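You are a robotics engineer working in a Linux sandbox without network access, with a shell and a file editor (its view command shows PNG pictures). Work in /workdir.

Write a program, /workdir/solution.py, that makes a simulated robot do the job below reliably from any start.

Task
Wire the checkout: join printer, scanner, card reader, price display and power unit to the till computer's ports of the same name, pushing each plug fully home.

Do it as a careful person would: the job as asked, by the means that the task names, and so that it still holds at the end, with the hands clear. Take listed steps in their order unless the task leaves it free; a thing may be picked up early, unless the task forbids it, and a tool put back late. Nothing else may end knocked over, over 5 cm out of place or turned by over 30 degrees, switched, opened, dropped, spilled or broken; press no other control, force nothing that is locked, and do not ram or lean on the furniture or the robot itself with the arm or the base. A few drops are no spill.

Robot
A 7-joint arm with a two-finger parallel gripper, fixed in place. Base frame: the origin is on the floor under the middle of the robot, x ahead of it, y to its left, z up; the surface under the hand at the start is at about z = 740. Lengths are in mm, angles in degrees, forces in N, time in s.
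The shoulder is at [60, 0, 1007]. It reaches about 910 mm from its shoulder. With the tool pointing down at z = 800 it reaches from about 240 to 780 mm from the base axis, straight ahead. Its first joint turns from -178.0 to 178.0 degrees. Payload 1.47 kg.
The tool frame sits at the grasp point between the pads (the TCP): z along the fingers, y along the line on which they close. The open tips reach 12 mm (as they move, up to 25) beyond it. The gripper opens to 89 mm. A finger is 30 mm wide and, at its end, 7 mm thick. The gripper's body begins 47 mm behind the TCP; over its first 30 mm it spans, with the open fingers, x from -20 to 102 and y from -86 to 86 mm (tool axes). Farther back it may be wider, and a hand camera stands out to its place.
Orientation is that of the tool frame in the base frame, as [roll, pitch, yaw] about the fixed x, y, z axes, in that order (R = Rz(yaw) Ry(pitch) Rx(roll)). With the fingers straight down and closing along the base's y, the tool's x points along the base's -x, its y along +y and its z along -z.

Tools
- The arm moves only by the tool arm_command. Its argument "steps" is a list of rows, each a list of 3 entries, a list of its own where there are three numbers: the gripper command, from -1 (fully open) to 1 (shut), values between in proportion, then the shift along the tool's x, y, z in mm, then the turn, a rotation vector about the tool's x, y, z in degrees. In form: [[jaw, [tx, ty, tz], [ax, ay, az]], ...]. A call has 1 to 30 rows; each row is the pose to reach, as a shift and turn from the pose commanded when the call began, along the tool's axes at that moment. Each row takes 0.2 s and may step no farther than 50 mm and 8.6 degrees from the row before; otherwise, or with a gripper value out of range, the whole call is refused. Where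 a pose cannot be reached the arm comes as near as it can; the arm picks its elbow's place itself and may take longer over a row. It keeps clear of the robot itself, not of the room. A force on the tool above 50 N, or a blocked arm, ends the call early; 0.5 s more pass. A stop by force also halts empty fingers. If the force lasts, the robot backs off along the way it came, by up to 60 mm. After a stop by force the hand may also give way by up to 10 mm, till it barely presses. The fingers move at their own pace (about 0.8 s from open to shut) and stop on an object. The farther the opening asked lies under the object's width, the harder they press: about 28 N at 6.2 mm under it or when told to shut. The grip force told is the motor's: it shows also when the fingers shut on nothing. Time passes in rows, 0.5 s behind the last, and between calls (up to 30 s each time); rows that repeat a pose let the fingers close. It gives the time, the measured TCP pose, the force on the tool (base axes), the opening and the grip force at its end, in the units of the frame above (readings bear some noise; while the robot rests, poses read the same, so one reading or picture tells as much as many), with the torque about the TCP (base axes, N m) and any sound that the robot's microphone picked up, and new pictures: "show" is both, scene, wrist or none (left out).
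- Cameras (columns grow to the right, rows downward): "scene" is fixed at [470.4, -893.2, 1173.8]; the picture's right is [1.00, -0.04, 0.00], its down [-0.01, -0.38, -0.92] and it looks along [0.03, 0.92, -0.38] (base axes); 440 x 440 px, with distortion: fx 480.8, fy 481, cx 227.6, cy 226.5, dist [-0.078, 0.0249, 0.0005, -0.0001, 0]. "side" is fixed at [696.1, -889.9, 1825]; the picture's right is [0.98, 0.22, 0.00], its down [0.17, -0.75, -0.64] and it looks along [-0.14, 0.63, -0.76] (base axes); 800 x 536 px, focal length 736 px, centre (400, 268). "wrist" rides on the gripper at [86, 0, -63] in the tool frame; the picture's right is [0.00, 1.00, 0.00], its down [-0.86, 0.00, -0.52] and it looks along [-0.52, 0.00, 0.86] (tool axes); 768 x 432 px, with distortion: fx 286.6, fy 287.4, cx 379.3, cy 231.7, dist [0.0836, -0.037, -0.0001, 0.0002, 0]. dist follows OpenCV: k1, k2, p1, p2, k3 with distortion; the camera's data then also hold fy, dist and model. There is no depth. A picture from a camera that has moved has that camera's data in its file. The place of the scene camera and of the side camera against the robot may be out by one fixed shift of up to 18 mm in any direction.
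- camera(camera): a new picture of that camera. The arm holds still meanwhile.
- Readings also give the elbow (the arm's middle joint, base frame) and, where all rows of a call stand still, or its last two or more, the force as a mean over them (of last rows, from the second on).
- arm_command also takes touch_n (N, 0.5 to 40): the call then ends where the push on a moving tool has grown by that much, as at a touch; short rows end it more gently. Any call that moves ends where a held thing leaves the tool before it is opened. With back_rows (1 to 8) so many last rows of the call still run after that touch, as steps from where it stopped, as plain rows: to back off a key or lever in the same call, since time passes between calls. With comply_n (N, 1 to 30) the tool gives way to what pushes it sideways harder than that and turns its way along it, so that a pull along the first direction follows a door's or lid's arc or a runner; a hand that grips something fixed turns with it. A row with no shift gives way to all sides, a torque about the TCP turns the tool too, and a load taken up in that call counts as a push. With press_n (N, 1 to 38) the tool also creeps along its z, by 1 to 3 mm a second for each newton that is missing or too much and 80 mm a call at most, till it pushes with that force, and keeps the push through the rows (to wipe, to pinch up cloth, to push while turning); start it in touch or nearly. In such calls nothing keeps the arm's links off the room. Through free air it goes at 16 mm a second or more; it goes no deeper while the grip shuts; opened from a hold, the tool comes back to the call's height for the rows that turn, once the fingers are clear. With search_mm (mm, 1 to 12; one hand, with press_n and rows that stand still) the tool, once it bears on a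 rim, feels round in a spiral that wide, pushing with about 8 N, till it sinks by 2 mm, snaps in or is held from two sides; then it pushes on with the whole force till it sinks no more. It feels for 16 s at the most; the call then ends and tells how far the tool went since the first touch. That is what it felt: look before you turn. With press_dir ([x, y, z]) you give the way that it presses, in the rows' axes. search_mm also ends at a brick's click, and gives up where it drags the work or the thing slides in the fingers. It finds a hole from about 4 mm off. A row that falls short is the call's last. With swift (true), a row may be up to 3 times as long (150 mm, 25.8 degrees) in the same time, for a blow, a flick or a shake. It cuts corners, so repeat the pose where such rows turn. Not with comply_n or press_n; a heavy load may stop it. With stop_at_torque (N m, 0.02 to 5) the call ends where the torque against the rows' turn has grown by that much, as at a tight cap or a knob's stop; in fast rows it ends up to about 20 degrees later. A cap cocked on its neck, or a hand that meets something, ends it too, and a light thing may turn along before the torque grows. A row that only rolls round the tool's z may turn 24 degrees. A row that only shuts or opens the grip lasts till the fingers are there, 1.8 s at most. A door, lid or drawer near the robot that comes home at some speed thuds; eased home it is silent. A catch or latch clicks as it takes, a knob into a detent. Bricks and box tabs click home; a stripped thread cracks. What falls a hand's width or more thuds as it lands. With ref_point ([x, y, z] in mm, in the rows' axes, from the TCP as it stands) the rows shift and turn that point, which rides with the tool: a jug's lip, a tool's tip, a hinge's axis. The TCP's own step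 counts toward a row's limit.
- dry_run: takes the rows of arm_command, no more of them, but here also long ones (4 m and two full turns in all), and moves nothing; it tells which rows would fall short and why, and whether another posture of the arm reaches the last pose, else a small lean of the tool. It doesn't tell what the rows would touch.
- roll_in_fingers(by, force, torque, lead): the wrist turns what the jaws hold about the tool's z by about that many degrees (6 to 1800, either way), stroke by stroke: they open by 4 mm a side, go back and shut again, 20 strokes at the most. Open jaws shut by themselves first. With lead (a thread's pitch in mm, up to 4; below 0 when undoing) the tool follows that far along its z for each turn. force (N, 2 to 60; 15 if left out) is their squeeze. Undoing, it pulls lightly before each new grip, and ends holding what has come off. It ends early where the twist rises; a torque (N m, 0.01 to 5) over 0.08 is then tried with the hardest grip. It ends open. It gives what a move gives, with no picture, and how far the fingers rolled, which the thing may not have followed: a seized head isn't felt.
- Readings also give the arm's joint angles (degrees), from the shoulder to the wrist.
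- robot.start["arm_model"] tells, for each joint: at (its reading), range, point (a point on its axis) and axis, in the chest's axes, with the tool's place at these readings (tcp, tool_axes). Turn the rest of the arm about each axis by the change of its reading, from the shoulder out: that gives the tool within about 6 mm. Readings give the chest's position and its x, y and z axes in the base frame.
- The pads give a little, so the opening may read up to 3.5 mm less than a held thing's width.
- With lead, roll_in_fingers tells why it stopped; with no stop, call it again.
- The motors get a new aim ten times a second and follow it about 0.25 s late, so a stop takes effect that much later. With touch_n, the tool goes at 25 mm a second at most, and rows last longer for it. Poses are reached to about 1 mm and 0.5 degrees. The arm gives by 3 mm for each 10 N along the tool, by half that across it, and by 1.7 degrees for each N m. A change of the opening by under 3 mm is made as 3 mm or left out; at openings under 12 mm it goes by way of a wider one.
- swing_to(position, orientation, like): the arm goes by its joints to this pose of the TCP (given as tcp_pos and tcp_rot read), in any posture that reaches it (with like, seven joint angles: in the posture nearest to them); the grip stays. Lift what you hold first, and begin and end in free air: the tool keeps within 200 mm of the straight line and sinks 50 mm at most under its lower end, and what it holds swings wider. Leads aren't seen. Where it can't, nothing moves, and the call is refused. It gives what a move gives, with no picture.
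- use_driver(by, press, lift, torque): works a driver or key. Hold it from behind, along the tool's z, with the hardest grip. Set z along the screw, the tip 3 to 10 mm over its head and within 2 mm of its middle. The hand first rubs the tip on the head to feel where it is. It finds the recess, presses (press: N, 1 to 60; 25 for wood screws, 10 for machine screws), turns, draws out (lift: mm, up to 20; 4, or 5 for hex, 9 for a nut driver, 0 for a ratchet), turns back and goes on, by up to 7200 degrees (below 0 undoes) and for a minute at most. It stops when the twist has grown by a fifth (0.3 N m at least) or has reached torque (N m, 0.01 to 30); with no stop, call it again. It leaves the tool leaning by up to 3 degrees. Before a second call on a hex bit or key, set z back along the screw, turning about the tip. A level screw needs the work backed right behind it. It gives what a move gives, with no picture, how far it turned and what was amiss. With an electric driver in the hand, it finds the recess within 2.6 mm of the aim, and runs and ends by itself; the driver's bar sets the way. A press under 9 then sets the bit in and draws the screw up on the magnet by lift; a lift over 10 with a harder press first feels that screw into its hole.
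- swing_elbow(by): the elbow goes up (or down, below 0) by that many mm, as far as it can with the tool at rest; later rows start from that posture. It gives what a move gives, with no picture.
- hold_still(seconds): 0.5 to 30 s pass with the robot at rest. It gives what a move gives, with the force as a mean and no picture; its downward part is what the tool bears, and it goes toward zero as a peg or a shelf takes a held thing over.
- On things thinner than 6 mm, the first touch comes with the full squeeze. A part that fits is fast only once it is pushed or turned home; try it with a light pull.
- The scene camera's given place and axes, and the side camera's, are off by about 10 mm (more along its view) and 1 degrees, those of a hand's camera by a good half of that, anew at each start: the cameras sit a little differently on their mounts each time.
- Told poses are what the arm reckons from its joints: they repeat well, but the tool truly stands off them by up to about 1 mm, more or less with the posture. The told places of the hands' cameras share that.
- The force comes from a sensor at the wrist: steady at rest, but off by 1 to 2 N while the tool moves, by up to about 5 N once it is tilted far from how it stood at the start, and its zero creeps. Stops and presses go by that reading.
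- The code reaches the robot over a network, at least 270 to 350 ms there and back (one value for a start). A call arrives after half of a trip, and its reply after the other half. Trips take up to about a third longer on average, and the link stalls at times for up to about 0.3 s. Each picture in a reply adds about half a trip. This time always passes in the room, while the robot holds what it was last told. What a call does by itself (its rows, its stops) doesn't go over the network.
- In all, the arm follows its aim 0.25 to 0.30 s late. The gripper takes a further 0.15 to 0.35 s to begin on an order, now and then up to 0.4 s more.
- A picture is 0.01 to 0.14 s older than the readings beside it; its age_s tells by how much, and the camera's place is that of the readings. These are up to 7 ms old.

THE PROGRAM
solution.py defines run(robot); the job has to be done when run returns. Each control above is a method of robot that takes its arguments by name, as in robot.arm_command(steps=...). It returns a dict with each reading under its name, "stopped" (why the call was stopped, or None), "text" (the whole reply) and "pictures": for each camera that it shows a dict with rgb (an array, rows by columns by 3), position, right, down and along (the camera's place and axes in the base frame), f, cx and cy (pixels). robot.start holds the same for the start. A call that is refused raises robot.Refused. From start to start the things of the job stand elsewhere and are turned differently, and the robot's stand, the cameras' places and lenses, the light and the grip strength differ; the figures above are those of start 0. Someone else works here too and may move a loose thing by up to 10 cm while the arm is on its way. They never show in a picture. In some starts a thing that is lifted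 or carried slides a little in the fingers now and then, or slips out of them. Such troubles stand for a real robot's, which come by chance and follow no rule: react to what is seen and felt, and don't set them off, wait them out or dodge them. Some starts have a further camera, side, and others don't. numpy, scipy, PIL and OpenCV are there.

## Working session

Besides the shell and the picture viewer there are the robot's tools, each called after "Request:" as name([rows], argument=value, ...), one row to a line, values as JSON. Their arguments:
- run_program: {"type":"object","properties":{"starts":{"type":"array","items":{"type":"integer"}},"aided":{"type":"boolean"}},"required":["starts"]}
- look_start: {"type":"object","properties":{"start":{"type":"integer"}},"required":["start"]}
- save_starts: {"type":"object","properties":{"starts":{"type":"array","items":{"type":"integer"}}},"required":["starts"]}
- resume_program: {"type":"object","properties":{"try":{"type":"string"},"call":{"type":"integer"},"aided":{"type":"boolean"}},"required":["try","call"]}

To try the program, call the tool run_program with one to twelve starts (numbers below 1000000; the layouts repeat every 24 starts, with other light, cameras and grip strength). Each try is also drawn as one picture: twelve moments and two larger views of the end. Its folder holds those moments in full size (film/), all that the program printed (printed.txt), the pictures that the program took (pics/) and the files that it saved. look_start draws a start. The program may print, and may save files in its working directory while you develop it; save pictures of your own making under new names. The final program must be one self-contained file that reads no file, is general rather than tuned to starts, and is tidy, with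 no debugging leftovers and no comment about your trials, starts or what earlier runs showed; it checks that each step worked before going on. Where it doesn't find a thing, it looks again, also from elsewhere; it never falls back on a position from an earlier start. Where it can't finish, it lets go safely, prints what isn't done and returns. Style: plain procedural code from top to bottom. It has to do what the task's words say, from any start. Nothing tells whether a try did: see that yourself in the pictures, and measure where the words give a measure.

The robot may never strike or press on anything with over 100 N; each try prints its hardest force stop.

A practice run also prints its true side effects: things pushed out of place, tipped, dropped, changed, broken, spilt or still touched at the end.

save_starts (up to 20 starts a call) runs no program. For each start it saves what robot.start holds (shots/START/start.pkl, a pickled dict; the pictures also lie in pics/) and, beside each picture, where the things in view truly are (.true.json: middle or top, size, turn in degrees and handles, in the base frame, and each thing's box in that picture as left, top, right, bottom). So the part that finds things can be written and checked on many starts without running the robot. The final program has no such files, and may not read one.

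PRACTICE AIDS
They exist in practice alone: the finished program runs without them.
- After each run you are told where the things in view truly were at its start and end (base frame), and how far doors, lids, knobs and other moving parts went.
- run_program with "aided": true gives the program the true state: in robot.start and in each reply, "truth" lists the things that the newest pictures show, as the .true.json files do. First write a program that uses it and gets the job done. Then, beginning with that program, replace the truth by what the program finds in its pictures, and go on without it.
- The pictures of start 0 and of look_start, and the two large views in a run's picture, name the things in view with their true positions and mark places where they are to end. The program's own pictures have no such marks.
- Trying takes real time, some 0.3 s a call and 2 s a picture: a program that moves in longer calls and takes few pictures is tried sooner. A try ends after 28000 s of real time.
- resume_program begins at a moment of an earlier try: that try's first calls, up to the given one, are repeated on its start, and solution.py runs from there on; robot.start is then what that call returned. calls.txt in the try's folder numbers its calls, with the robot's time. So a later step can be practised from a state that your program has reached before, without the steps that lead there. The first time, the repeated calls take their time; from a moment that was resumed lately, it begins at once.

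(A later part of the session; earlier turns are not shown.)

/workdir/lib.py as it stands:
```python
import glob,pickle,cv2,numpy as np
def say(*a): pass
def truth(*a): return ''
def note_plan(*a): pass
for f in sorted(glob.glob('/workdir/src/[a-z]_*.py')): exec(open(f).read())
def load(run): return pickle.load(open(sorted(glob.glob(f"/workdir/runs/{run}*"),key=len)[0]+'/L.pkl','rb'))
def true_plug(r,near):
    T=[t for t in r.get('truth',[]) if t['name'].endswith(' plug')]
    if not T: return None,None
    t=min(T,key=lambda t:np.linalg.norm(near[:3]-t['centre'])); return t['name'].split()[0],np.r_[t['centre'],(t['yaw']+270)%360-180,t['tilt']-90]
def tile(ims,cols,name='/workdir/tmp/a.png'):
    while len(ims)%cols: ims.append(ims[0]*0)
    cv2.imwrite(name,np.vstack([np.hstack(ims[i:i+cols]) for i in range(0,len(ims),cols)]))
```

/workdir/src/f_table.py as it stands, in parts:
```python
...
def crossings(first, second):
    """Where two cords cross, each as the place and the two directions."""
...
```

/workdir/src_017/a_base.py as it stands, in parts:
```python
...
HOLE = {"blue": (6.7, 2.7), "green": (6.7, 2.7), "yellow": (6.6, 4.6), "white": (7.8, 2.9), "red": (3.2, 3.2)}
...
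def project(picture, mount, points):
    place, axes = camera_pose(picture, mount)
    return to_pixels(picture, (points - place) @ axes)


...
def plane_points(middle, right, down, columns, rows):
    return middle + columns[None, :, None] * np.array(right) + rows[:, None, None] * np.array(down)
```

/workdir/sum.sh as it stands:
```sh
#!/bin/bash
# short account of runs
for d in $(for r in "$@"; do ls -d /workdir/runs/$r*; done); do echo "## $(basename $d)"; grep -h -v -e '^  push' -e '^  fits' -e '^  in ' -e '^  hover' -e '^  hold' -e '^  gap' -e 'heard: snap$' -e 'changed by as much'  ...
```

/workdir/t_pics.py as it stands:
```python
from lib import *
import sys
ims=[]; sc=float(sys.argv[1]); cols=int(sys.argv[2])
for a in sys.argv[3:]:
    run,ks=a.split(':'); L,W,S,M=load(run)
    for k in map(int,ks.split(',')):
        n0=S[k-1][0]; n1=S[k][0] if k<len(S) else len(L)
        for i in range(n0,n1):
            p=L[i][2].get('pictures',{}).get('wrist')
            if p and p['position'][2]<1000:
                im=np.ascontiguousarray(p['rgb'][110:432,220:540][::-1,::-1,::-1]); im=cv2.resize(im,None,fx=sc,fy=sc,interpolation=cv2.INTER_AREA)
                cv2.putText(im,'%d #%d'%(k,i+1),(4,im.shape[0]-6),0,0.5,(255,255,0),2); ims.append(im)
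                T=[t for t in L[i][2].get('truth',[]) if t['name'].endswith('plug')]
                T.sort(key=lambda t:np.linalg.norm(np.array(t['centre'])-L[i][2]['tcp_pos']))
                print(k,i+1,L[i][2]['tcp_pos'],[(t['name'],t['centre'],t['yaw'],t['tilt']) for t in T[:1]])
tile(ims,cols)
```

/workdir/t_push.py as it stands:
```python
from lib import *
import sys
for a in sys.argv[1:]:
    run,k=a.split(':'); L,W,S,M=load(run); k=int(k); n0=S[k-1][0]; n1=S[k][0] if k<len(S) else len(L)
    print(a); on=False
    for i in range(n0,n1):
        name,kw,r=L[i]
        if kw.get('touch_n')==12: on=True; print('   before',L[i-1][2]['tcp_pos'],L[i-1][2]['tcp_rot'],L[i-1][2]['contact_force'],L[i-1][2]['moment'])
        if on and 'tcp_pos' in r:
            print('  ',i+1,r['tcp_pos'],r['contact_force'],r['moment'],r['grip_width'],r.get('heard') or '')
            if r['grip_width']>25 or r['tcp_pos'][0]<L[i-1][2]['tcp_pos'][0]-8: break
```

Request:
run_program(starts=[5,6,13,12,15,16,18,7], aided=true)

```text
start 5: the program ran to its end; ended at 923 s after 527 calls; force stops 0; side effects: none; picture: runs/018_start5/film.png
truly, at the start (base frame, mm): blue lead middle [437.0, 378.0, 744.0]; blue plug middle [550.0, 433.0, 746.0], turned -84.0 degrees; blue plug middle [560.0, 348.0, 747.0], turned -87.0 degrees; green lead middle [534.0, -5.0, 743.0]; green plug middle [652.0, 29.0, 746.0], turned -90.0 degrees; green plug middle [651.0, -65.0, 746.0], turned -103.0 degrees; yellow lead middle [547.0, 359.0, 743.0]; yellow plug middle [676.0, 366.0, 746.0], turned -108.0 degrees; yellow plug middle [646.0, 274.0, 746.0], turned -108.0 degrees; white lead middle [544.0, -128.0, 743.0]; white plug middle [674.0, -116.0, 746.0], turned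 -101.0 degrees; white plug middle [643.0, -205.0, 746.0], turned -111.0 degrees; red lead middle [513.0, 167.0, 743.0]; red plug middle [627.0, 225.0, 746.0], turned -85.0 degrees; red plug middle [636.0, 130.0, 746.0], turned -85.0 degrees
truly, at the end (base frame, mm): blue lead middle [591.0, 375.0, 751.0]; blue plug middle [696.0, 485.0, 770.0], turned -89.0 degrees; blue plug middle [696.0, 258.0, 770.0], turned -90.0 degrees; green lead middle [582.0, 280.0, 753.0]; green plug middle [696.0, 355.0, 771.0], turned -90.0 degrees; green plug middle [696.0, 211.0, 771.0], turned -90.0 degrees; yellow lead middle [586.0, 67.0, 753.0]; yellow plug middle [698.0, 165.0, 771.0], turned -90.0 degrees; yellow plug middle [698.0, -25.0, 771.0], turned -90.0 degrees; white lead middle [594.0, -1.0, 752.0]; white plug middle [696.0, 119.0, 771.0], turned -89.0 degrees; white plug middle [696.0, -125.0, 771.0], turned -91.0 degrees; red lead middle [606.0, -75.0, 755.0]; red plug middle [696.0, 73.0, 770.0], turned -90.0 degrees; red plug middle [696.0, -222.0, 770.0], turned -90.0 degrees; orange gum box middle [508.0, -360.0, 758.0], turned -92.0 degrees

start 6: the program ran to its end; ended at 908 s after 434 calls; force stops 0; side effects: none; picture: runs/018_start6/film.png
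truly, at the start (base frame, mm): blue lead middle [526.0, 327.0, 743.0]; blue plug middle [652.0, 308.0, 746.0], turned -121.0 degrees; blue plug middle [603.0, 225.0, 746.0], turned -121.0 degrees; green lead middle [451.0, -157.0, 743.0]; green plug middle [524.0, -52.0, 747.0], turned -57.0 degrees; green plug middle [577.0, -132.0, 746.0], turned -57.0 degrees; yellow lead middle [541.0, 108.0, 743.0]; yellow plug middle [667.0, 142.0, 746.0], turned -97.0 degrees; yellow plug middle [655.0, 46.0, 746.0], turned -97.0 degrees; white lead middle [509.0, -304.0, 743.0]; white plug middle [637.0, -318.0, 746.0], turned -118.0 degrees; white plug middle [592.0, -402.0, 746.0], turned -118.0 degrees; red lead middle [567.0, -79.0, 746.0]; red plug middle [688.0, -66.0, 746.0], turned -99.0 degrees; red plug middle [673.0, -161.0, 746.0], turned -99.0 degrees
truly, at the end (base frame, mm): blue lead middle [590.0, 174.0, 753.0]; blue plug middle [696.0, 285.0, 771.0], turned -89.0 degrees; blue plug middle [696.0, 58.0, 771.0], turned -91.0 degrees; green lead middle [582.0, 90.0, 755.0]; green plug middle [696.0, 155.0, 771.0], turned -90.0 degrees; green plug middle [696.0, 12.0, 771.0], turned -90.0 degrees; yellow lead middle [586.0, -135.0, 753.0]; yellow plug middle [698.0, -35.0, 771.0], turned -90.0 degrees; yellow plug middle [698.0, -225.0, 771.0], turned -90.0 degrees; white lead middle [594.0, -198.0, 753.0]; white plug middle [696.0, -81.0, 771.0], turned -89.0 degrees; white plug middle [696.0, -325.0, 771.0], turned -91.0 degrees; red lead middle [607.0, -271.0, 758.0]; red plug middle [696.0, -127.0, 771.0], turned -90.0 degrees; red plug middle [697.0, -422.0, 771.0], turned -90.0 degrees

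start 13: the program ran to its end; ended at 905 s after 418 calls; force stops 0; side effects: none; picture: runs/018_start13/film.png
truly, at the start (base frame, mm): blue lead middle [485.0, 247.0, 743.0]; blue plug middle [582.0, 331.0, 746.0], turned -71.0 degrees; blue plug middle [613.0, 241.0, 746.0], turned -71.0 degrees; green lead middle [440.0, -48.0, 745.0]; green plug middle [574.0, -40.0, 746.0], turned -106.0 degrees; green plug middle [532.0, -132.0, 746.0], turned -107.0 degrees; yellow lead middle [504.0, 62.0, 743.0]; yellow plug middle [595.0, 163.0, 746.0], turned -63.0 degrees; yellow plug middle [628.0, 72.0, 746.0], turned -60.0 degrees; white lead middle [487.0, -317.0, 743.0]; white plug middle [610.0, -281.0, 746.0], turned -96.0 degrees; white plug middle [601.0, -376.0, 746.0], turned -96.0 degrees; red lead middle [538.0, -36.0, 743.0]; red plug middle [664.0, -8.0, 746.0], turned -94.0 degrees; red plug middle [647.0, -100.0, 746.0], turned -101.0 degrees; orange gum box middle [508.0, -560.0, 758.0], turned -92.0 degrees
truly, at the end (base frame, mm): blue lead middle [590.0, 169.0, 754.0]; blue plug middle [696.0, 285.0, 771.0], turned -89.0 degrees; blue plug middle [696.0, 57.0, 771.0], turned -90.0 degrees; green lead middle [581.0, 89.0, 754.0]; green plug middle [696.0, 155.0, 771.0], turned -90.0 degrees; green plug middle [696.0, 11.0, 771.0], turned -90.0 degrees; yellow lead middle [587.0, -122.0, 753.0]; yellow plug middle [698.0, -35.0, 771.0], turned -90.0 degrees; yellow plug middle [698.0, -225.0, 771.0], turned -90.0 degrees; white lead middle [593.0, -200.0, 754.0]; white plug middle [696.0, -81.0, 771.0], turned -89.0 degrees; white plug middle [696.0, -325.0, 771.0], turned -91.0 degrees; red lead middle [606.0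, -272.0, 757.0]; red plug middle [696.0, -127.0, 770.0], turned -90.0 degrees; red plug middle [696.0, -422.0, 771.0], turned -91.0 degrees

start 12: the program ran to its end; ended at 641 s after 300 calls; force stops 0; side effects: none; picture: runs/018_start12/film.png
truly, at the start (base frame, mm): blue lead middle [557.0, 373.0, 743.0]; blue plug middle [683.0, 395.0, 746.0], turned -102.0 degrees; blue plug middle [663.0, 301.0, 746.0], turned -102.0 degrees; green lead middle [480.0, -194.0, 743.0]; green plug middle [550.0, -87.0, 746.0], turned -55.0 degrees; green plug middle [604.0, -166.0, 747.0], turned -55.0 degrees; yellow lead middle [464.0, 21.0, 743.0]; yellow plug middle [568.0, 99.0, 746.0], turned -75.0 degrees; yellow plug middle [593.0, 6.0, 746.0], turned -75.0 degrees; white lead middle [546.0, -235.0, 744.0]; white plug middle [672.0, -255.0, 746.0], turned -121.0 degrees; white plug middle [624.0, -338.0, 746.0], turned -121.0 degrees; red lead middle [568.0, 44.0, 747.0]; red plug middle [685.0, 84.0, 746.0], turned -93.0 degrees; red plug middle [681.0, -12.0, 746.0], turned -93.0 degrees
truly, at the end (base frame, mm): blue lead middle [590.0, 220.0, 753.0]; blue plug middle [696.0, 335.0, 770.0], turned -89.0 degrees; blue plug middle [696.0, 108.0, 770.0], turned -91.0 degrees; green lead middle [581.0, 137.0, 753.0]; green plug middle [696.0, 205.0, 771.0], turned -90.0 degrees; green plug middle [695.0, 62.0, 771.0], turned -90.0 degrees; yellow lead middle [585.0, -83.0, 754.0]; yellow plug middle [697.0, 15.0, 771.0], turned -90.0 degrees; yellow plug middle [698.0, -175.0, 770.0], turned -90.0 degrees; white lead middle [594.0, -152.0, 752.0]; white plug middle [696.0, -31.0, 771.0], turned -89.0 degrees; white plug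 middle [696.0, -275.0, 771.0], turned -90.0 degrees; red lead middle [606.0, -225.0, 756.0]; red plug middle [696.0, -77.0, 770.0], turned -90.0 degrees; red plug middle [696.0, -372.0, 771.0], turned -90.0 degrees

start 15: the program ran to its end; ended at 709 s after 359 calls; force stops 0; side effects: none; picture: runs/018_start15/film.png
truly, at the start (base frame, mm): blue lead middle [502.0, 297.0, 743.0]; blue plug middle [618.0, 352.0, 746.0], turned -86.0 degrees; blue plug middle [624.0, 256.0, 746.0], turned -86.0 degrees; green lead middle [452.0, -61.0, 744.0]; green plug middle [571.0, -13.0, 746.0], turned -90.0 degrees; green plug middle [571.0, -109.0, 746.0], turned -90.0 degrees; yellow lead middle [498.0, 120.0, 743.0]; yellow plug middle [603.0, 196.0, 746.0], turned -76.0 degrees; yellow plug middle [626.0, 103.0, 746.0], turned -76.0 degrees; white lead middle [511.0, -239.0, 743.0]; white plug middle [606.0, -152.0, 746.0], turned -70.0 degrees; white plug middle [639.0, -243.0, 746.0], turned -70.0 degrees; red lead middle [549.0, -92.0, 743.0]; red plug middle [643.0, -4.0, 746.0], turned -69.0 degrees; red plug middle [678.0, -94.0, 746.0], turned -69.0 degrees; orange gum box middle [508.0, -510.0, 758.0], turned -92.0 degrees
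truly, at the end (base frame, mm): blue lead middle [590.0, 223.0, 753.0]; blue plug middle [696.0, 335.0, 770.0], turned -89.0 degrees; blue plug middle [696.0, 108.0, 770.0], turned -91.0 degrees; green lead middle [582.0, 139.0, 755.0]; green plug middle [696.0, 205.0, 771.0], turned -90.0 degrees; green plug middle [696.0, 62.0, 771.0], turned -90.0 degrees; yellow lead middle [585.0, -85.0, 753.0]; yellow plug middle [698.0, 15.0, 771.0], turned -90.0 degrees; yellow plug middle [698.0, -175.0, 770.0], turned -90.0 degrees; white lead middle [593.0, -154.0, 752.0]; white plug middle [696.0, -31.0, 771.0], turned -89.0 degrees; white plug middle [696.0, -274.0, 770.0], turned -91.0 degrees; red lead middle [607.0, -223.0, 754.0]; red plug middle [696.0, -77.0, 770.0], turned -90.0 degrees; red plug middle [696.0, -372.0, 770.0], turned -90.0 degrees

start 16: the program ran to its end; ended at 856 s after 386 calls; force stops 0; side effects: none; picture: runs/018_start16/film.png
truly, at the start (base frame, mm): blue lead middle [491.0, 133.0, 744.0]; blue plug middle [595.0, 208.0, 746.0], turned -77.0 degrees; blue plug middle [617.0, 115.0, 746.0], turned -76.0 degrees; green lead middle [480.0, -167.0, 744.0]; green plug middle [562.0, -69.0, 747.0], turned -62.0 degrees; green plug middle [607.0, -153.0, 746.0], turned -62.0 degrees; yellow lead middle [558.0, 93.0, 743.0]; yellow plug middle [669.0, 161.0, 746.0], turned -81.0 degrees; yellow plug middle [684.0, 67.0, 746.0], turned -81.0 degrees; white lead middle [484.0, -342.0, 743.0]; white plug middle [612.0, -347.0, 746.0], turned -114.0 degrees; white plug middle [573.0, -435.0, 746.0], turned -114.0 degrees; red lead middle [558.0, -82.0, 743.0]; red plug middle [669.0, -17.0, 746.0], turned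 -82.0 degrees; red plug middle [683.0, -112.0, 746.0], turned -82.0 degrees
truly, at the end (base frame, mm): blue lead middle [591.0, 167.0, 752.0]; blue plug middle [696.0, 285.0, 770.0], turned -90.0 degrees; blue plug middle [696.0, 58.0, 770.0], turned -91.0 degrees; green lead middle [581.0, 88.0, 754.0]; green plug middle [696.0, 155.0, 771.0], turned -89.0 degrees; green plug middle [696.0, 11.0, 771.0], turned -90.0 degrees; yellow lead middle [585.0, -136.0, 753.0]; yellow plug middle [698.0, -35.0, 771.0], turned -90.0 degrees; yellow plug middle [698.0, -225.0, 771.0], turned -90.0 degrees; white lead middle [594.0, -201.0, 752.0]; white plug middle [696.0, -81.0, 771.0], turned -89.0 degrees; white plug middle [696.0, -325.0, 771.0], turned -91.0 degrees; red lead middle [607.0, -272.0, 756.0]; red plug middle [697.0, -127.0, 771.0], turned -90.0 degrees; red plug middle [696.0, -422.0, 770.0], turned -90.0 degrees

start 18: the program ran to its end; ended at 676 s after 332 calls; force stops 0; side effects: none; picture: runs/018_start18/film.png
truly, at the start (base frame, mm): blue lead middle [443.0, 283.0, 743.0]; blue plug middle [567.0, 314.0, 746.0], turned -98.0 degrees; blue plug middle [554.0, 219.0, 746.0], turned -98.0 degrees; green lead middle [499.0, -241.0, 744.0]; green plug middle [594.0, -155.0, 746.0], turned -70.0 degrees; green plug middle [627.0, -245.0, 746.0], turned -70.0 degrees; yellow lead middle [449.0, -50.0, 743.0]; yellow plug middle [545.0, 38.0, 746.0], turned -70.0 degrees; yellow plug middle [579.0, -52.0, 746.0], turned -70.0 degrees; white lead middle [436.0, -307.0, 744.0]; white plug middle [532.0, -223.0, 746.0], turned -71.0 degrees; white plug middle [564.0, -313.0, 746.0], turned -71.0 degrees; red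 lead middle [545.0, -151.0, 743.0]; red plug middle [653.0, -82.0, 746.0], turned -79.0 degrees; red plug middle [671.0, -176.0, 746.0], turned -79.0 degrees; orange gum box middle [508.0, -560.0, 758.0], turned -92.0 degrees
truly, at the end (base frame, mm): blue lead middle [590.0, 172.0, 753.0]; blue plug middle [695.0, 285.0, 771.0], turned -89.0 degrees; blue plug middle [696.0, 58.0, 771.0], turned -91.0 degrees; green lead middle [582.0, 91.0, 753.0]; green plug middle [696.0, 155.0, 770.0], turned -90.0 degrees; green plug middle [695.0, 12.0, 771.0], turned -90.0 degrees; yellow lead middle [585.0, -133.0, 753.0]; yellow plug middle [698.0, -35.0, 770.0], turned -90.0 degrees; yellow plug middle [698.0, -225.0, 770.0], turned -91.0 degrees; white lead middle [593.0, -197.0, 756.0]; white plug middle [696.0, -81.0, 771.0], turned -89.0 degrees; white plug middle [696.0, -325.0, 771.0], turned -90.0 degrees; red lead middle [607.0, -274.0, 753.0]; red plug middle [697.0, -127.0, 770.0], turned -90.0 degrees; red plug middle [697.0, -422.0, 771.0], turned -90.0 degrees

start 7: the program ran to its end; ended at 1494 s after 733 calls; force stops 0; side effects: none; picture: runs/018_start7/film.png
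truly, at the start (base frame, mm): blue lead middle [492.0, 351.0, 743.0]; blue plug middle [620.0, 351.0, 746.0], turned -112.0 degrees; blue plug middle [584.0, 262.0, 746.0], turned -112.0 degrees; green lead middle [554.0, -192.0, 743.0]; green plug middle [648.0, -105.0, 746.0], turned -69.0 degrees; green plug middle [682.0, -194.0, 746.0], turned -69.0 degrees; yellow lead middle [547.0, 178.0, 744.0]; yellow plug middle [664.0, 233.0, 746.0], turned -85.0 degrees; yellow plug middle [671.0, 137.0, 746.0], turned -85.0 degrees; white lead middle [420.0, -225.0, 743.0]; white plug middle [543.0, -190.0, 747.0], turned -96.0 degrees; white plug middle [533.0, -285.0, 746.0], turned -96.0 degrees; red lead middle [510.0, 76.0, 743.0]; red plug middle [635.0, 70.0, 746.0], turned -117.0 degrees; red plug middle [600.0, -19.0, 746.0], turned -114.0 degrees; orange gum box middle [508.0, -510.0, 758.0], turned -92.0 degrees
truly, at the end (base frame, mm): blue lead middle [591.0, 225.0, 752.0]; blue plug middle [696.0, 335.0, 770.0], turned -90.0 degrees; blue plug middle [696.0, 108.0, 770.0], turned -91.0 degrees; green lead middle [581.0, 138.0, 754.0]; green plug middle [695.0, 205.0, 771.0], turned -90.0 degrees; green plug middle [696.0, 61.0, 771.0], turned -90.0 degrees; yellow lead middle [525.0, -274.0, 748.0]; yellow plug middle [403.0, -253.0, 751.0], turned -10.0 degrees; yellow plug middle [593.0, -162.0, 749.0], turned 19.0 degrees; white lead middle [594.0, -152.0, 752.0]; white plug middle [696.0, -31.0, 770.0], turned -89.0 degrees; white plug middle [696.0, -274.0, 770.0], turned -91.0 degrees; red lead middle [620.0, -229.0, 756.0]; red plug middle [696.0, -78.0, 770.0], turned 93.0 degrees; red plug middle [696.0, -371.0, 770.0], turned 89.0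 degrees
```

```bash
cd /workdir && ./sum.sh 018; cat > t_err.py <<'E'
import sys,re,glob,numpy as np
num=lambda s:[float(x) for x in re.findall(r'-?\d+\.?\d*',s)]
for d in sorted(sum([glob.glob(f'runs/{a}*') for a in sys.argv[1:]],[])):
    T=open(d+'/log.txt').read(); E=[]; F=[]
    for blk in T.split('== step')[1:]:
        if '  in ' not in blk: continue
        col=re.search(r'plan (\w+)',blk).group(1); h=num(re.search(r'  hold (.*)',blk).group(1)); ps=[num(m) for m in re.findall(r'  push (.*)',blk)]
        if len(h)>12: E.append([h[8+k]-h[12+k] for k in range(3)]+[h[11]-h[16]])
        F.append(col[0]+'%.0f'%max([-p[3] for p in ps]+[0])+'S'*('first touch' in blk)+'!'*('snap' not in blk))
    print(d[5:],np.round(np.median(E,0),1) if E else '',np.round(np.std(E,0),1) if E else '',' '.join(F))
E
python3 t_err.py 018
```

```text
## 018_start12
P19 [2] park-rb [3] b(665,302,-10)>107 [4] b(685,388,34)>335 [5] park-gw [6] w(619,-265,7)>-30 [7] w(579,-356,-66)>-274 [8] y(591,6,16)>-174 [9] y(572,95,47)>15 [10] g(356,-270,29)>205 [11] g(469,-116,-106)>61 [12] plan red [378.3 243.6 746.5 -11.3] -371.32 False (15, 0, -1) [13] r(401,199,17)>-371 [14] r(487,-43,106)>-76 end calls 300 clock 640.80 real 580 cpu 33 done rwyrwygbgb 

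## 018_start13
P18 [2] park-gw [3] park-yw [4] park-rw [5] b(613,238,18)>55 [6] b(585,326,45)>282 [7] park-rn [8] park-ry #127 [444.5, 314.3, 915.2] F [-0.1, 0.0, -0.4] w 3.60 REACH joint 7 at its end ; short by 17.0 mm and 0.0 degrees) [9] y(469,122,32)>-36 [10] tug-y [11] y(491,-197,-56)>-225 [12] w(609,-282,-9)>-81 [13] w(607,-373,-43)>-325 [14] g(351,-69,45)>153 #258 [685.2, 155.7, 797.1] F [-3.5, -1.1, -11.6] w 19.20 the tool went since the first touch: [3.7, 0.7, 0.9] [15] g(478,-127,-87)>9 [16] plan red [417.9 168 746.5 -81.6] -421.94 False (15, 0, -1) [17] r(438,119,4)>-421 #327 [685.6, -422.7, 797.1] F [-12.7, 3.3, -0.3] w 18.80 REACH the arm is stretched; short by 0.0 mm and 0.0 degrees) the tool went since the first touch: [3.2, -0.7, 1 #329 [685.6, -422.7, 797.1] F [-12.5, 2.3, -0.6] w 18.80 REACH the arm is stretched; short by 3.0 mm and 0.0 degrees) #332 [685.7, -422.6, 797.1] F [-10.7, 0.2, -0.9] w 18.80 REACH the arm is stretched; short by 3.0 mm and 0.0 degrees) #335 [685.8, -422.4, 797.2] F [-13.6, -1.0, 0.6] w 18.80 REACH the arm is stretched; short by 3.0 mm and 0.0 degrees) #338 [685.9, -422.3, 797.2] F [-14.0, -2.0, 1.0] w 18.80 REACH the arm is stretched; short by 3.0 mm and 0.0 degrees) #341 [686.1, -422.3, 797.1] F [-17.8, -2.3, 2.9] w 18.80 REACH the arm is stretched; short by 3.0 mm and 0.0 degrees) #345 [686.2, -422.3, 797.2] F [-16.9, -4.4, 1.1] w 18.80 REACH the arm is stretched; short by 3.0 mm and 0.0 degrees) [18] tug-r [19] r(479,-154,74)>-127 [20] r(640,-417,-25)>-421 end calls 418 clock 904.90 real 796 cpu 50 done rwyrwygbgb 

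## 018_start15
P19 [2] park-yb [3] b(618,351,6)>334 [4] b(624,255,5)>106 [5] tug-g [6] g(486,-9,-3)>204 [7] tug-g [8] tug-g [9] g(509,52,-66)>60 [10] park-rw [11] w(641,-244,18)>-275 [12] w(607,-153,19)>-31 [13] r(399,-92,2)>-77 [14] plan red [428.6 -206.6 746.5 -85.7] -372.11 False (15, 0, -1) [15] r(471,-233,-35)>-372 [16] y(405,126,2)>-175 [17] y(452,134,108)>14 end calls 359 clock 709.10 real 609 cpu 41 done rwyrwygbgb 

## 018_start16
P18 [2] park-bb [3] park-yb [4] b(387,146,-7)>57 [5] b(430,258,86)>285 #93 [671.4, 291.6, 789.4] F [-6.4, -0.4, -1.6] w 19.20 the tool went since the first touch: [0.3, 5.8, -5.3] [6] b(634,286,8)>285 [7] g(561,-67,28)>155 [8] park-rg cord False 6.40 [9] park-rg #180 [236.7, 292.4, 803.2] F [-0.5, -0.2, 0.5] w 3.20 REACH the arm would meet the robot's body; short by 6.0 mm and 0.0 degrees) [10] g(574,-94,-62)>11 [11] w(612,-347,-23)>-80 [12] plan white [577.4 -422.7 746.5 -77.4] -324.65 False (15, 0, -1) [13] w(604,-384,-46)>-324 [14] y(476,9,35)>-224 [15] y(448,72,106)>-34 [16] plan red [429.9 158.7 746.5 -24.5] -421.36 False (15, 0, -1) [17] r(452,112,-0)>-421 [18] r(476,-100,96)>-126 end calls 386 clock 855.50 real 702 cpu 48 done rwyrwygbgb 

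## 018_start18
P18 [2] b(569,313,-6)>284 [3] b(556,218,-4)>56 [4] park-wr [5] park-gr [6] r(656,-82,12)>-127 [7] r(674,-176,11)>-422 [8] y(578,-54,21)>-225 [9] y(548,34,48)>-35 [10] w(355,-332,23)>-81 [11] plan white [434 -385.3 746.5 -111.4] -325.65 False (15, 0, -1) [12] w(493,-339,-56)>-325 [13] g(393,-199,-0)>154 [14] g(451,-155,-109)>10 #296 [688.9, 11.0, 797.2] F [-1.9, 0.0, -0.6] w 18.70 the tool went since the first touch: [6.2, -1.0, 3.1] stopped in row 3: it sank and bears again, or is held from t [15] g(639,11,-2)>10 end calls 332 clock 676.10 real 594 cpu 39 done rwyrwygbgb 

## 018_start5
P18 [2] park-bb [3] park-yb [4] b(411,482,-45)>486 [5] b(368,390,-108)>258 [6] park-rg [7] g(654,29,1)>356 [8] g(642,-1,-74)>211 [9] w(676,-116,-11)>119 [10] w(646,-202,-45)>-124 [11] y(415,271,19)>-24 [12] y(435,288,116)>165 [13] r(451,114,18)>-221 [14] r(480,107,102)>73 reopened blue 486.29 None [15] plan blue [716.2 494 746.5 -2.7] 486.29 False None [16] plan blue [721.6 494.7 746.5 -2.9] 486.29 False None [17] [18] plan blue [721.2 494.7 746.6 -1.2] 486.29 False None [19] plan blue [721.5 494.7 746.6 -1.6] 486.29 False None [20] [21] plan blue [716.2 494 746.5 -2.9] 486.29 False None [22] plan blue [721.5 495.1 746.6 0.1] 486.29 False None [23] [24] plan blue [722.1 494.5 746.6 -3.6] 486.29 False None [25] plan blue [722 494.6 746.6 -2.7] 486.29 False None [26] [27] plan blue [716.2 493.9 746.5 -3.3] 486.29 False None [28] plan blue [721.6 494.3 746.6 -3.1] 486.29 False None [29] [30] plan blue [721.7 494.8 746.6 -2.7] 486.29 False None [31] plan blue [719.8 494.4 746.5 -2.3] 486.29 False None [32] [33] plan blue [721.8 495 746.6 -0] 486.29 False None [34] plan blue [716.2 493.9 746.5 -3.1] 486.29 False None [35] [36] plan blue [721.8 494.6 746.6 -2.9] 486.29 False None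 [37] plan blue [720.9 494.5 746.6 -1.7] 486.29 False None [38] [39] plan blue [721.6 494.6 746.6 -1.7] 486.29 False None [40] plan blue [716.8 493.7 746.5 -2.7] 486.29 False None [41] [42] plan blue [715.7 494.1 746.5 -1.6] 486.29 False None [43] plan blue [715.8 494 746.5 -1.3] 486.29 False None [44] [45] plan blue [721.3 494.6 746.6 -1.8] 486.29 False None [46] plan blue [716.5 494 746.5 -3.9] 486.29 False None [47] [48] plan blue [716.1 493.8 746.5 -3.2] 486.29 False None [49] plan blue [721.4 494.6 746.6 -1.4] 486.29 False None [50] [51] plan blue [721.7 494.9 746.6 -0.8] 486.29 False None end calls 527 clock 922.70 real 816 cpu 51 done rwyrwygbg- 

## 018_start6
P19 [2] park-yb [3] b(652,307,-31)>285 #51 [687.5, 285.2, 795.9] F [-5.6, -6.6, -8.7] w 18.70 the tool went since the first touch: [3.9, -0.5, 0.7] [4] b(603,224,-26)>57 [5] tug-g [6] g(443,-57,21)>155 [7] tug-g [8] tug-g [9] g(498,1,-71)>11 [10] park-wr [11] r(671,-160,-8)>-421 #215 [688.4, -418.3, 797.7] F [-1.3, 0.2, -0.3] w 18.70 REACH the arm is stretched; short by 0.0 mm and 0.0 degrees) the tool went since the first touch: [5.5, 3.5, 2.8 [12] plan red [685.1 -82.4 746.5 61.2] -126.30 False None [13] tug-r [14] park-rw [15] w(451,-314,-13)>-80 [16] plan white [463.9 -393.4 746.5 -99.6] -324.53 False (15, 0, -1) [17] w(507,-351,-50)>-324 [18] y(407,119,2)>-224 [19] y(462,89,107)>-34 [20] r(386,-124,-19)>-421 [21] r(479,-86,107)>-126 end calls 434 clock 907.90 real 831 cpu 51 done rwyrwygbgb 

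## 018_start7
P19 [2] park-rb [3] park-rb [4] park-rb [5] park-yb cord False 20.50 [6] park-rb [7] park-rb [8] park-rb [9] park-yb [10] b(621,352,-20)>335 [11] b(586,261,-20)>107 [12] park-ww [13] park-gw #218 [267.6, -113.8, 771.7] F [-0.1, -0.3, -0.3] w 1.60 REACH the arm would meet the robot's body; short by 4.0 mm and 0.0 degrees) [14] w(394,-238,16)>-30 [15] w(430,-316,-95)>-274 [16] plan yellow [391.6 104.8 746.5 -179.5] -174.36 False None [17] plan yellow [391.5 104.6 746.5 -179] -174.36 False None [18] tug-y [19] park-yg cord False 20.00 [20] park-yg [21] g(456,-91,-17)>205 [22] g(494,-125,-99)>61 [23] park-yn [24] park-yn [25] plan red [334.6 319.2 746.5 -197.5] -371.34 False None [26] plan red [334.3 319.2 746.5 -197.2] -371.34 False None [27] tug-r [28] r(419,323,163)>-371 [29] tug-r cord False 20.00 [30] tug-r cord False 20.00 [31] r(535,-44,105)>-76 [32] y(521,-19,53)>-174 no hold 13.20 [33] y(518,-28,56)>-174 no hold 13.20 [34] tug-y [35] y(528,-50,30)>15 no hold 31.60 [36] y(530,-49,36)>15 no hold 12.70 [37] tug-y [38] y(449,-103,58)>15 no hold 13.20 [39] y(450,-103,59)>15 no hold 13.20 [40] tug-y [41] y(421,-178,65)>15 no hold 12.70 [42] y(421,-177,65)>15 no hold 13.20 [43] tug-y [44] y(413,-262,73)>15 no hold 12.70 [45] y(411,-260,83)>15 no hold 13.20 [46] [47] y(409,-259,83)>15 no hold 13.20 [48] y(408,-258,83)>15 no hold 13.20 [49] [50] y(406,-257,84)>15 no hold 12.70 [51] y(405,-256,87)>15 no hold 13.20 end calls 733 clock 1494.00 real 1244 cpu 97 done rw-rw-gbgb 

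018_start12 [ 3.1  0.9 -0.4  1.2] [1.  0.4 0.6 0.8] b16 b16 w14 w16 y16 y15 g16 g14 r13 r15
018_start13 [ 2.5 -0.7 -1.2  1.3] [1.2 0.6 0.6 0.7] b14 b15 y21 y15 w15 w18 g24S g15 r21S! r16 r15
018_start15 [ 2.8 -0.5 -0.8  1.2] [1.2 0.4 0.6 1.2] b15 b15 g16 g14 w18 w17 r14 r14 y13 y17
018_start16 [ 1.7  0.3 -0.2  0.8] [1.2 0.3 1.  4.7] b14 b34S! b16 g15 g16 w17 w17 y15 y13 r14 r15
018_start18 [ 3.4 -0.9 -0.4  0.8] [1.5 0.2 0.5 0.8] b14 b18 r14 r15 y14 y18 w17 w16 g16 g15S! g14
018_start5 [2.6 0.4 0.2 1.2] [1.5 0.4 0.6 0.7] b15 b15 g16 g18 w17 w15 y18 y16 r13 r14
018_start6 [ 2.   0.4 -0.7  2.4] [1.2 0.3 0.4 1. ] b24S b15 g13 g15 r0S! w18 w18 y26 y22 r13 r13
018_start7 [ 4.1 -0.3  0.1  1.5] [1.2 0.4 0.5 0.7] b15 b16 w14 w15 g14 g15 r14 r15
```

```bash
cd /workdir && python3 maps.py 0.38 3 018_start7:2,3,4,5,6,9,10,16,19,21,23,25,28,32,35
```

```text
/workdir/maps.py:9: RuntimeWarning: divide by zero encountered in scalar divide
  im[m]=np.clip(part[m]*(150/np.median(part[m][:,0])),0,255)
/workdir/maps.py:9: RuntimeWarning: invalid value encountered in multiply
  im[m]=np.clip(part[m]*(150/np.median(part[m][:,0])),0,255)
/workdir/maps.py:9: RuntimeWarning: invalid value encountered in cast
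  im[m]=np.clip(part[m]*(150/np.median(part[m][:,0])),0,255)
```

View /workdir/tmp/a.png

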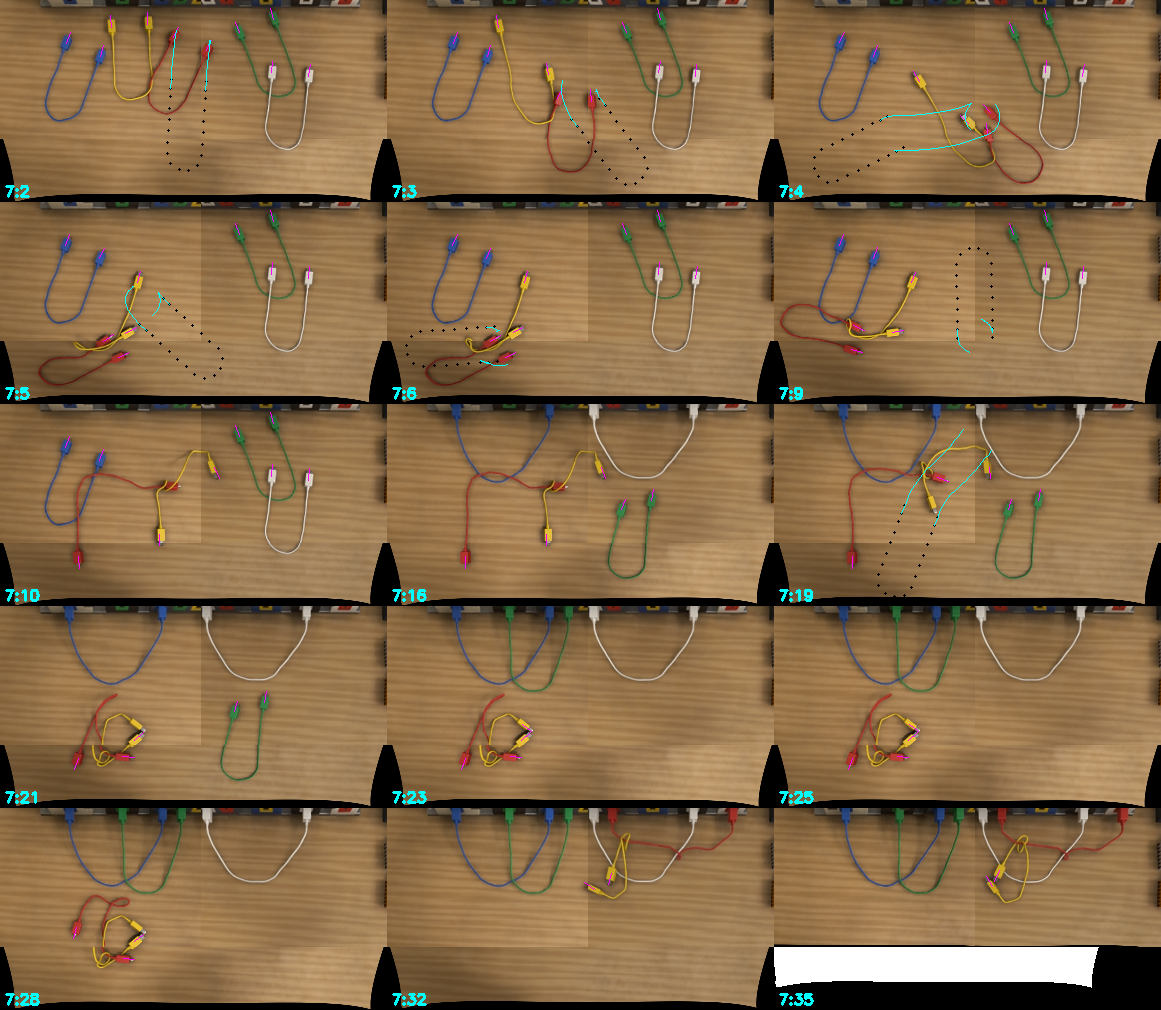

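```bash
cd /workdir && cat > t_zoom2.py <<'E'
from lib import *
import sys
ims=[]
for a in sys.argv[1:]:
    run,k,x,y=a.split(':'); n,w,l=load(run)[2][int(k)-1]; c=np.array([float(x),float(y)])
    p=min(w['views'],key=lambda v:np.linalg.norm(np.clip(c,v[1],v[2])-c))[0]
    s=np.arange(60,-60,-1/3.); pts=plane_points(np.r_[c,743],[0,1,0],[1,0,0],s,s)
    im=cv2.remap(p['rgb'],*project(p,w['mount'],pts).astype(np.float32).transpose(2,0,1),cv2.INTER_CUBIC)[...,::-1]
    ims.append(np.clip(im*1.3,0,255).astype(np.uint8)); print(a,{c:v['under'] for c,v in l.items() if v['under']})
tile(ims,3)
E
python3 t_zoom2.py 018_start7:2:490:135 018_start7:3:440:90 018_start7:4:360:0; grep -h 'step 2 ' runs/01[78]*/log.txt | sed 's/[a-z]:(\S*//g'
```

```text
018_start7:2:490:135 {'green': ['white'], 'yellow': ['red'], 'red': ['yellow']}
018_start7:3:440:90 {'green': ['white'], 'yellow': ['red']}
018_start7:4:360:0 {'green': ['white'], 'yellow': ['red']}
== step 2 call 25      g/y r/y
== step 2 call 25      g/r y/r
== step 2 call 25      y/r
== step 2 call 25      b/y
== step 2 call 26      g/r
== step 2 call 26      
== step 2 call 26      w/g r/y r/y g/w
== step 2 call 25      r/y g/r
== step 2 call 26      g/r
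== step 2 call 25      b/y g/r
== step 2 call 25      w/g g/r
== step 2 call 25      b/y
== step 2 call 26      g/r
== step 2 call 26      w/g r/y y/r
```

View /workdir/tmp/a.png

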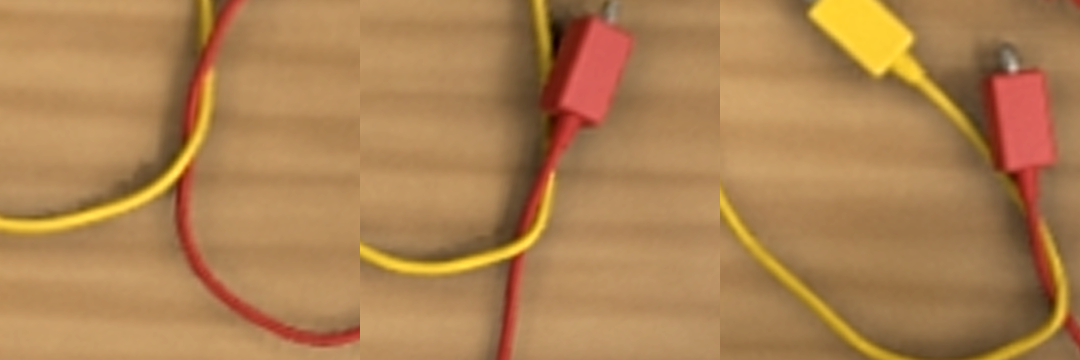

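```bash
cd /workdir && for a in 16:5 6:11 18:14; do awk "/== step ${a#*:} /,/== step $((${a#*:}+1)) /" runs/018_start${a%:*}/log.txt | grep -v -e '^==' -e '^  push' | cut -c1-250; done; grep -B3 reopened runs/018_start5/log.txt | cut -c1-100; python3 - <<'E'
from lib import *
L,W,S,M=load('018_start13'); print(L[326][2]['joint angles'],L[326][2]['tcp_rot'],L[326][2]['tcp_pos'],M['range'])
E
python3 t_pics.py 0.9 4 018_start16:5 018_start6:11 018_start18:14 > /dev/null
```

```text
plan blue [430.8 258 746.5 86.6] 285.38 True (30, 0, 1)
  hover [431.2 258.1 746.7 86.8 0.2 -0.9] 1.00 1.4
  fits [57.2 45.2 45.2 33.3 36.6 27.5 93.5]
  hold [0.5 0 27.8] 29.93 [1.3 0.7 31.4] 44.82 [666.9 253 799.6 -15] [664 253 803 1 0]
  in [3.8 -0.3 -1] [-9.0, -0.8, 1.9]
  #93 [671.4, 291.6, 789.4] F [-6.4, -0.4, -1.6] w 19.20 the tool went since the first touch: [0.3, 5.8, -5.3]
plan red [671.1 -160.5 746.5 -8.5] -421.51 True (15, 0, 1)
  hover [673.9 -160.3 746.3 -11.8 1 0.2] 1.00 1.4
  fits [104.7 90.2 92.7 90.2 87.8 56.1 95.1]
  hold [-2.9 -0 24.5] 13.95 [-3.6 0.5 25.4] 11.72 [667.9 -386.7 802 2.3] [666 -387 802 0 2]
  #213 [680.1, -421.7, 794.6] F [0.5, 0.1, 0.1] w 18.70 stopped in row 7: the force on the tool changed by as much as was asked; the commanded pose now lies on the row's line, as far along as the tool got
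  in [7.6 -0.3 0.8] [0.5, 0.1, 0.1]
  #215 [688.4, -418.3, 797.7] F [-1.3, 0.2, -0.3] w 18.70 out of reach, approached as far as the arm can: row 3 (row 3: the arm is stretched; short by 0.0 mm and 0.0 degrees) the tool went since the first touch: [5.5, 3.5, 2.8] stopped in row 3: it s
  #218 [628.0, -421.6, 774.0] F [0.6, -0.2, 0.3] w 18.70 stopped in row 4: the force on the tool changed by as much as was asked; the commanded pose now lies on the row's line, as far along as the tool got
plan green [451.7 -155.7 746.5 -109.6] 10.58 True (15, 0, -1)
  hover [450.6 -156.9 746.1 -108.5 0 0.6] 0.95 1.4
  fits [104.7 92.7 92.7 95.1 92.7 53.7 92.7]
  hold [-2.5 0 25.1] 14.90 [-3.2 -1.1 25.2] 14.37 [668.7 43.3 803.4 0.8] [665 44 804 0 0]
  #294 [681.7, 11.9, 793.9] F [-0.1, -0.4, 0.9] w 19.20 stopped in row 7: the force on the tool changed by as much as was asked; the commanded pose now lies on the row's line, as far along as the tool got
  in [7.2 -0.3 1] [-0.1, -0.4, 0.9]
  #296 [688.9, 11.0, 797.2] F [-1.9, 0.0, -0.6] w 18.70 the tool went since the first touch: [6.2, -1.0, 3.1] stopped in row 3: it sank and bears again, or is held from two sides
  #301 [629.7, 10.4, 769.8] F [0.2, -0.3, 0.9] w 18.70 stopped in row 4: the force on the tool changed by as much as was asked; the commanded pose now lies on the row's line, as far along as the tool got
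  gap green -1.49 0.65 1.1140538 -1.00 0.5124355
  gap blue -0.54 0.62 1.051594 -2.00 0.8100034
  gap green -0.61 0.62 1.0547421 -2.00 0.78522784
  reopened blue 486.29 None
[-26.4, 83.5, -63.5, 22.0, 71.2, 80.4, 132.8] [178.8, 10.2, -179.9] [685.6, -422.7, 797.1] [[-175.0, 175.0], [-116.0, 118.0], [-175.0, 175.0], [-3.0, 181.0], [-175.0, 175.0], [-95.0, 178.0], [-175.0, 175.0]]
```

View /workdir/tmp/a.png

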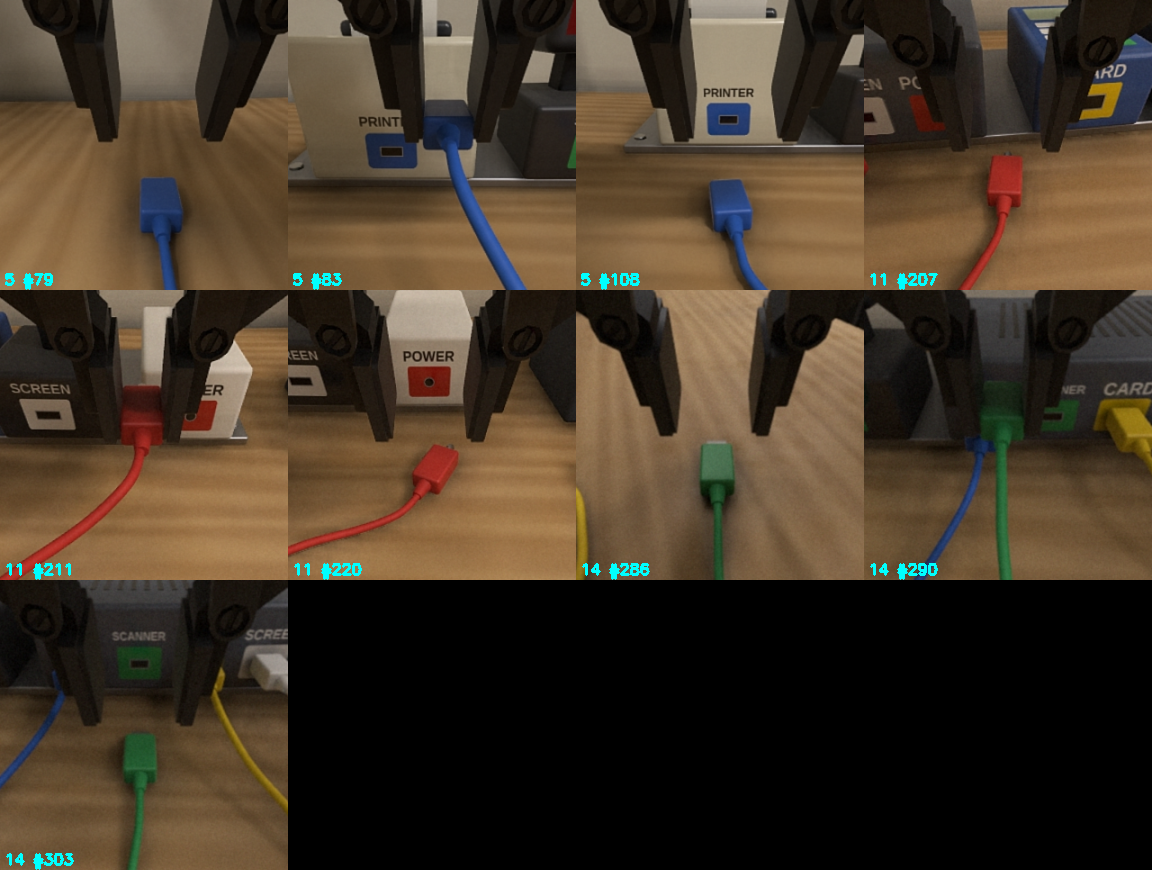

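```bash
cd /workdir && python3 t_push.py 018_start6:11 018_start18:14 018_start18:15 | cut -c1-110; python3 - <<'E'
from lib import *
for r,k in (('018_start6',215),('018_start18',296)):
    L,W,S,M=load(r); print(W['face_x'],[p['place'][0].round(1) for p in W['ports']],L[k-1][2]['tcp_rot'],L[k-1][2]['text'].split('\n')[-2:])
E
```

```text
018_start6:11
   before [673.8, -422.6, 795.3] [180.0, 11.6, 180.0] [0.7, -0.1, -0.3] [0.04, 0.1, 0.01]
   213 [680.1, -421.7, 794.6] [0.5, 0.1, 0.1] [0.04, 0.11, 0.02] 18.7 
   214 [680.0, -422.0, 795.3] [0.7, 0.1, -0.2] [0.02, 0.11, 0.0] 18.7 
   215 [688.4, -418.3, 797.7] [-1.3, 0.2, -0.3] [0.02, 0.1, 0.03] 18.7 
   216 [653.6, -418.8, 829.0] [0.7, -0.1, -0.2] [0.05, 0.1, 0.0] 19.2 
018_start18:14
   before [676.4, 12.4, 795.5] [179.8, 14.2, 179.8] [0.1, -0.6, 0.8] [0.1, 0.07, 0.01]
   294 [681.7, 11.9, 793.9] [-0.1, -0.4, 0.9] [0.09, 0.07, 0.01] 19.2 
   295 [681.5, 11.8, 794.1] [-0.2, -0.4, -0.3] [0.09, 0.09, 0.01] 19.2 
   296 [688.9, 11.0, 797.2] [-1.9, 0.0, -0.6] [0.06, 0.01, 0.02] 18.7 
   297 [689.1, 11.1, 797.4] [-10.0, -1.9, 2.9] [0.07, 0.11, -0.05] 18.7 
   298 [689.3, 11.1, 797.5] [-14.9, -2.3, 4.5] [0.07, 0.24, -0.07] 18.7 
   299 [658.6, 10.9, 829.0] [-0.3, -0.2, 0.6] [0.04, -0.01, -0.01] 18.7 
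018_start18:15
   before [676.8, 11.5, 793.9] [179.8, 14.1, 179.7] [0.0, -1.1, 0.7] [0.19, 0.05, 0.02]
   318 [685.2, 11.4, 793.3] [-9.0, -2.1, 1.5] [0.07, 0.21, -0.03] 18.7 
   319 [686.1, 11.2, 793.3] [-10.7, -2.2, 1.8] [0.07, 0.26, -0.04] 18.7 
   320 [686.6, 11.3, 793.5] [-13.6, -2.0, 2.3] [0.03, 0.26, -0.05] 18.7 
   321 [689.8, 11.3, 793.3] [-9.1, -2.1, 1.2] [0.02, 0.22, -0.05] 18.7 snap
   322 [689.8, 11.2, 793.3] [-0.5, -0.6, 0.9] [0.08, 0.04, -0.01] 18.7 
   323 [689.8, 11.2, 793.3] [-0.2, -0.7, 1.0] [0.11, 0.02, 0.0] 32.0 
712.0169615665608 [np.float64(712.2), np.float64(712.1), np.float64(712.3), np.float64(712.1), np.float64(712.1), np.float64(712.1), np.float64(712.1), np.float64(712.0), np.float64(712.2), np.float64(712.2)] [-175.7, 6.3, 177.8] ['chest axes: [[1.0, 0.0001, 0.0], [-0.0001, 1.0, 0.0], [0.0, 0.0, 1.0]]', 'stopped in row 3: it sank and bears again, or is held from two sides; the commanded pose is now the measured one']
713.713707403432 [np.float64(714.0), np.float64(714.0), np.float64(714.2), np.float64(714.0), np.float64(714.3), np.float64(714.0), np.float64(713.9), np.float64(713.9), np.float64(713.8), np.float64(713.7)] [179.9, 7.4, -179.9] ['chest axes: [[1.0, 0.0, 0.0001], [0.0, 1.0, 0.0001], [-0.0001, -0.0001, 1.0]]', 'stopped in row 3: it sank and bears again, or is held from two sides; the commanded pose is now the measured one']
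```

```bash
cd /workdir && python3 - <<'E'
from lib import *
n,w,l=load('018_start18')[2][1]
for a,b in combinations(HOLE,2):
    for c in crossings(l[a]['cord'],l[b]['cord']): print(a,b,c[0].round())
E
python3 t_zoom2.py 018_start18:2:440:-270 018_start18:2:480:-100 018_start15:7:530:-30; cp tmp/a.png tmp/b.png; python3 maps.py 0.38 3 018_start18:2,4 018_start15:5,6,7,8,9 018_start6:7,12 2>/dev/null; python3 -c "
import cv2,numpy as np
a,b=cv2.imread('tmp/a.png'),cv2.imread('tmp/b.png'); b=cv2.resize(b,None,fx=.7,fy=.7); b=np.pad(b,((0,0),(0,a.shape[1]-b.shape[1]),(0,0))); cv2.imwrite('tmp/a.png',np.vstack([b,a]))"
```

```text
green white [ 430. -258.]
green red [ 489. -194.]
018_start18:2:440:-270 {'green': ['white'], 'red': ['green']}
018_start18:2:480:-100 {'green': ['white'], 'red': ['green']}
018_start15:7:530:-30 {'blue': ['green'], 'red': ['green']}
```

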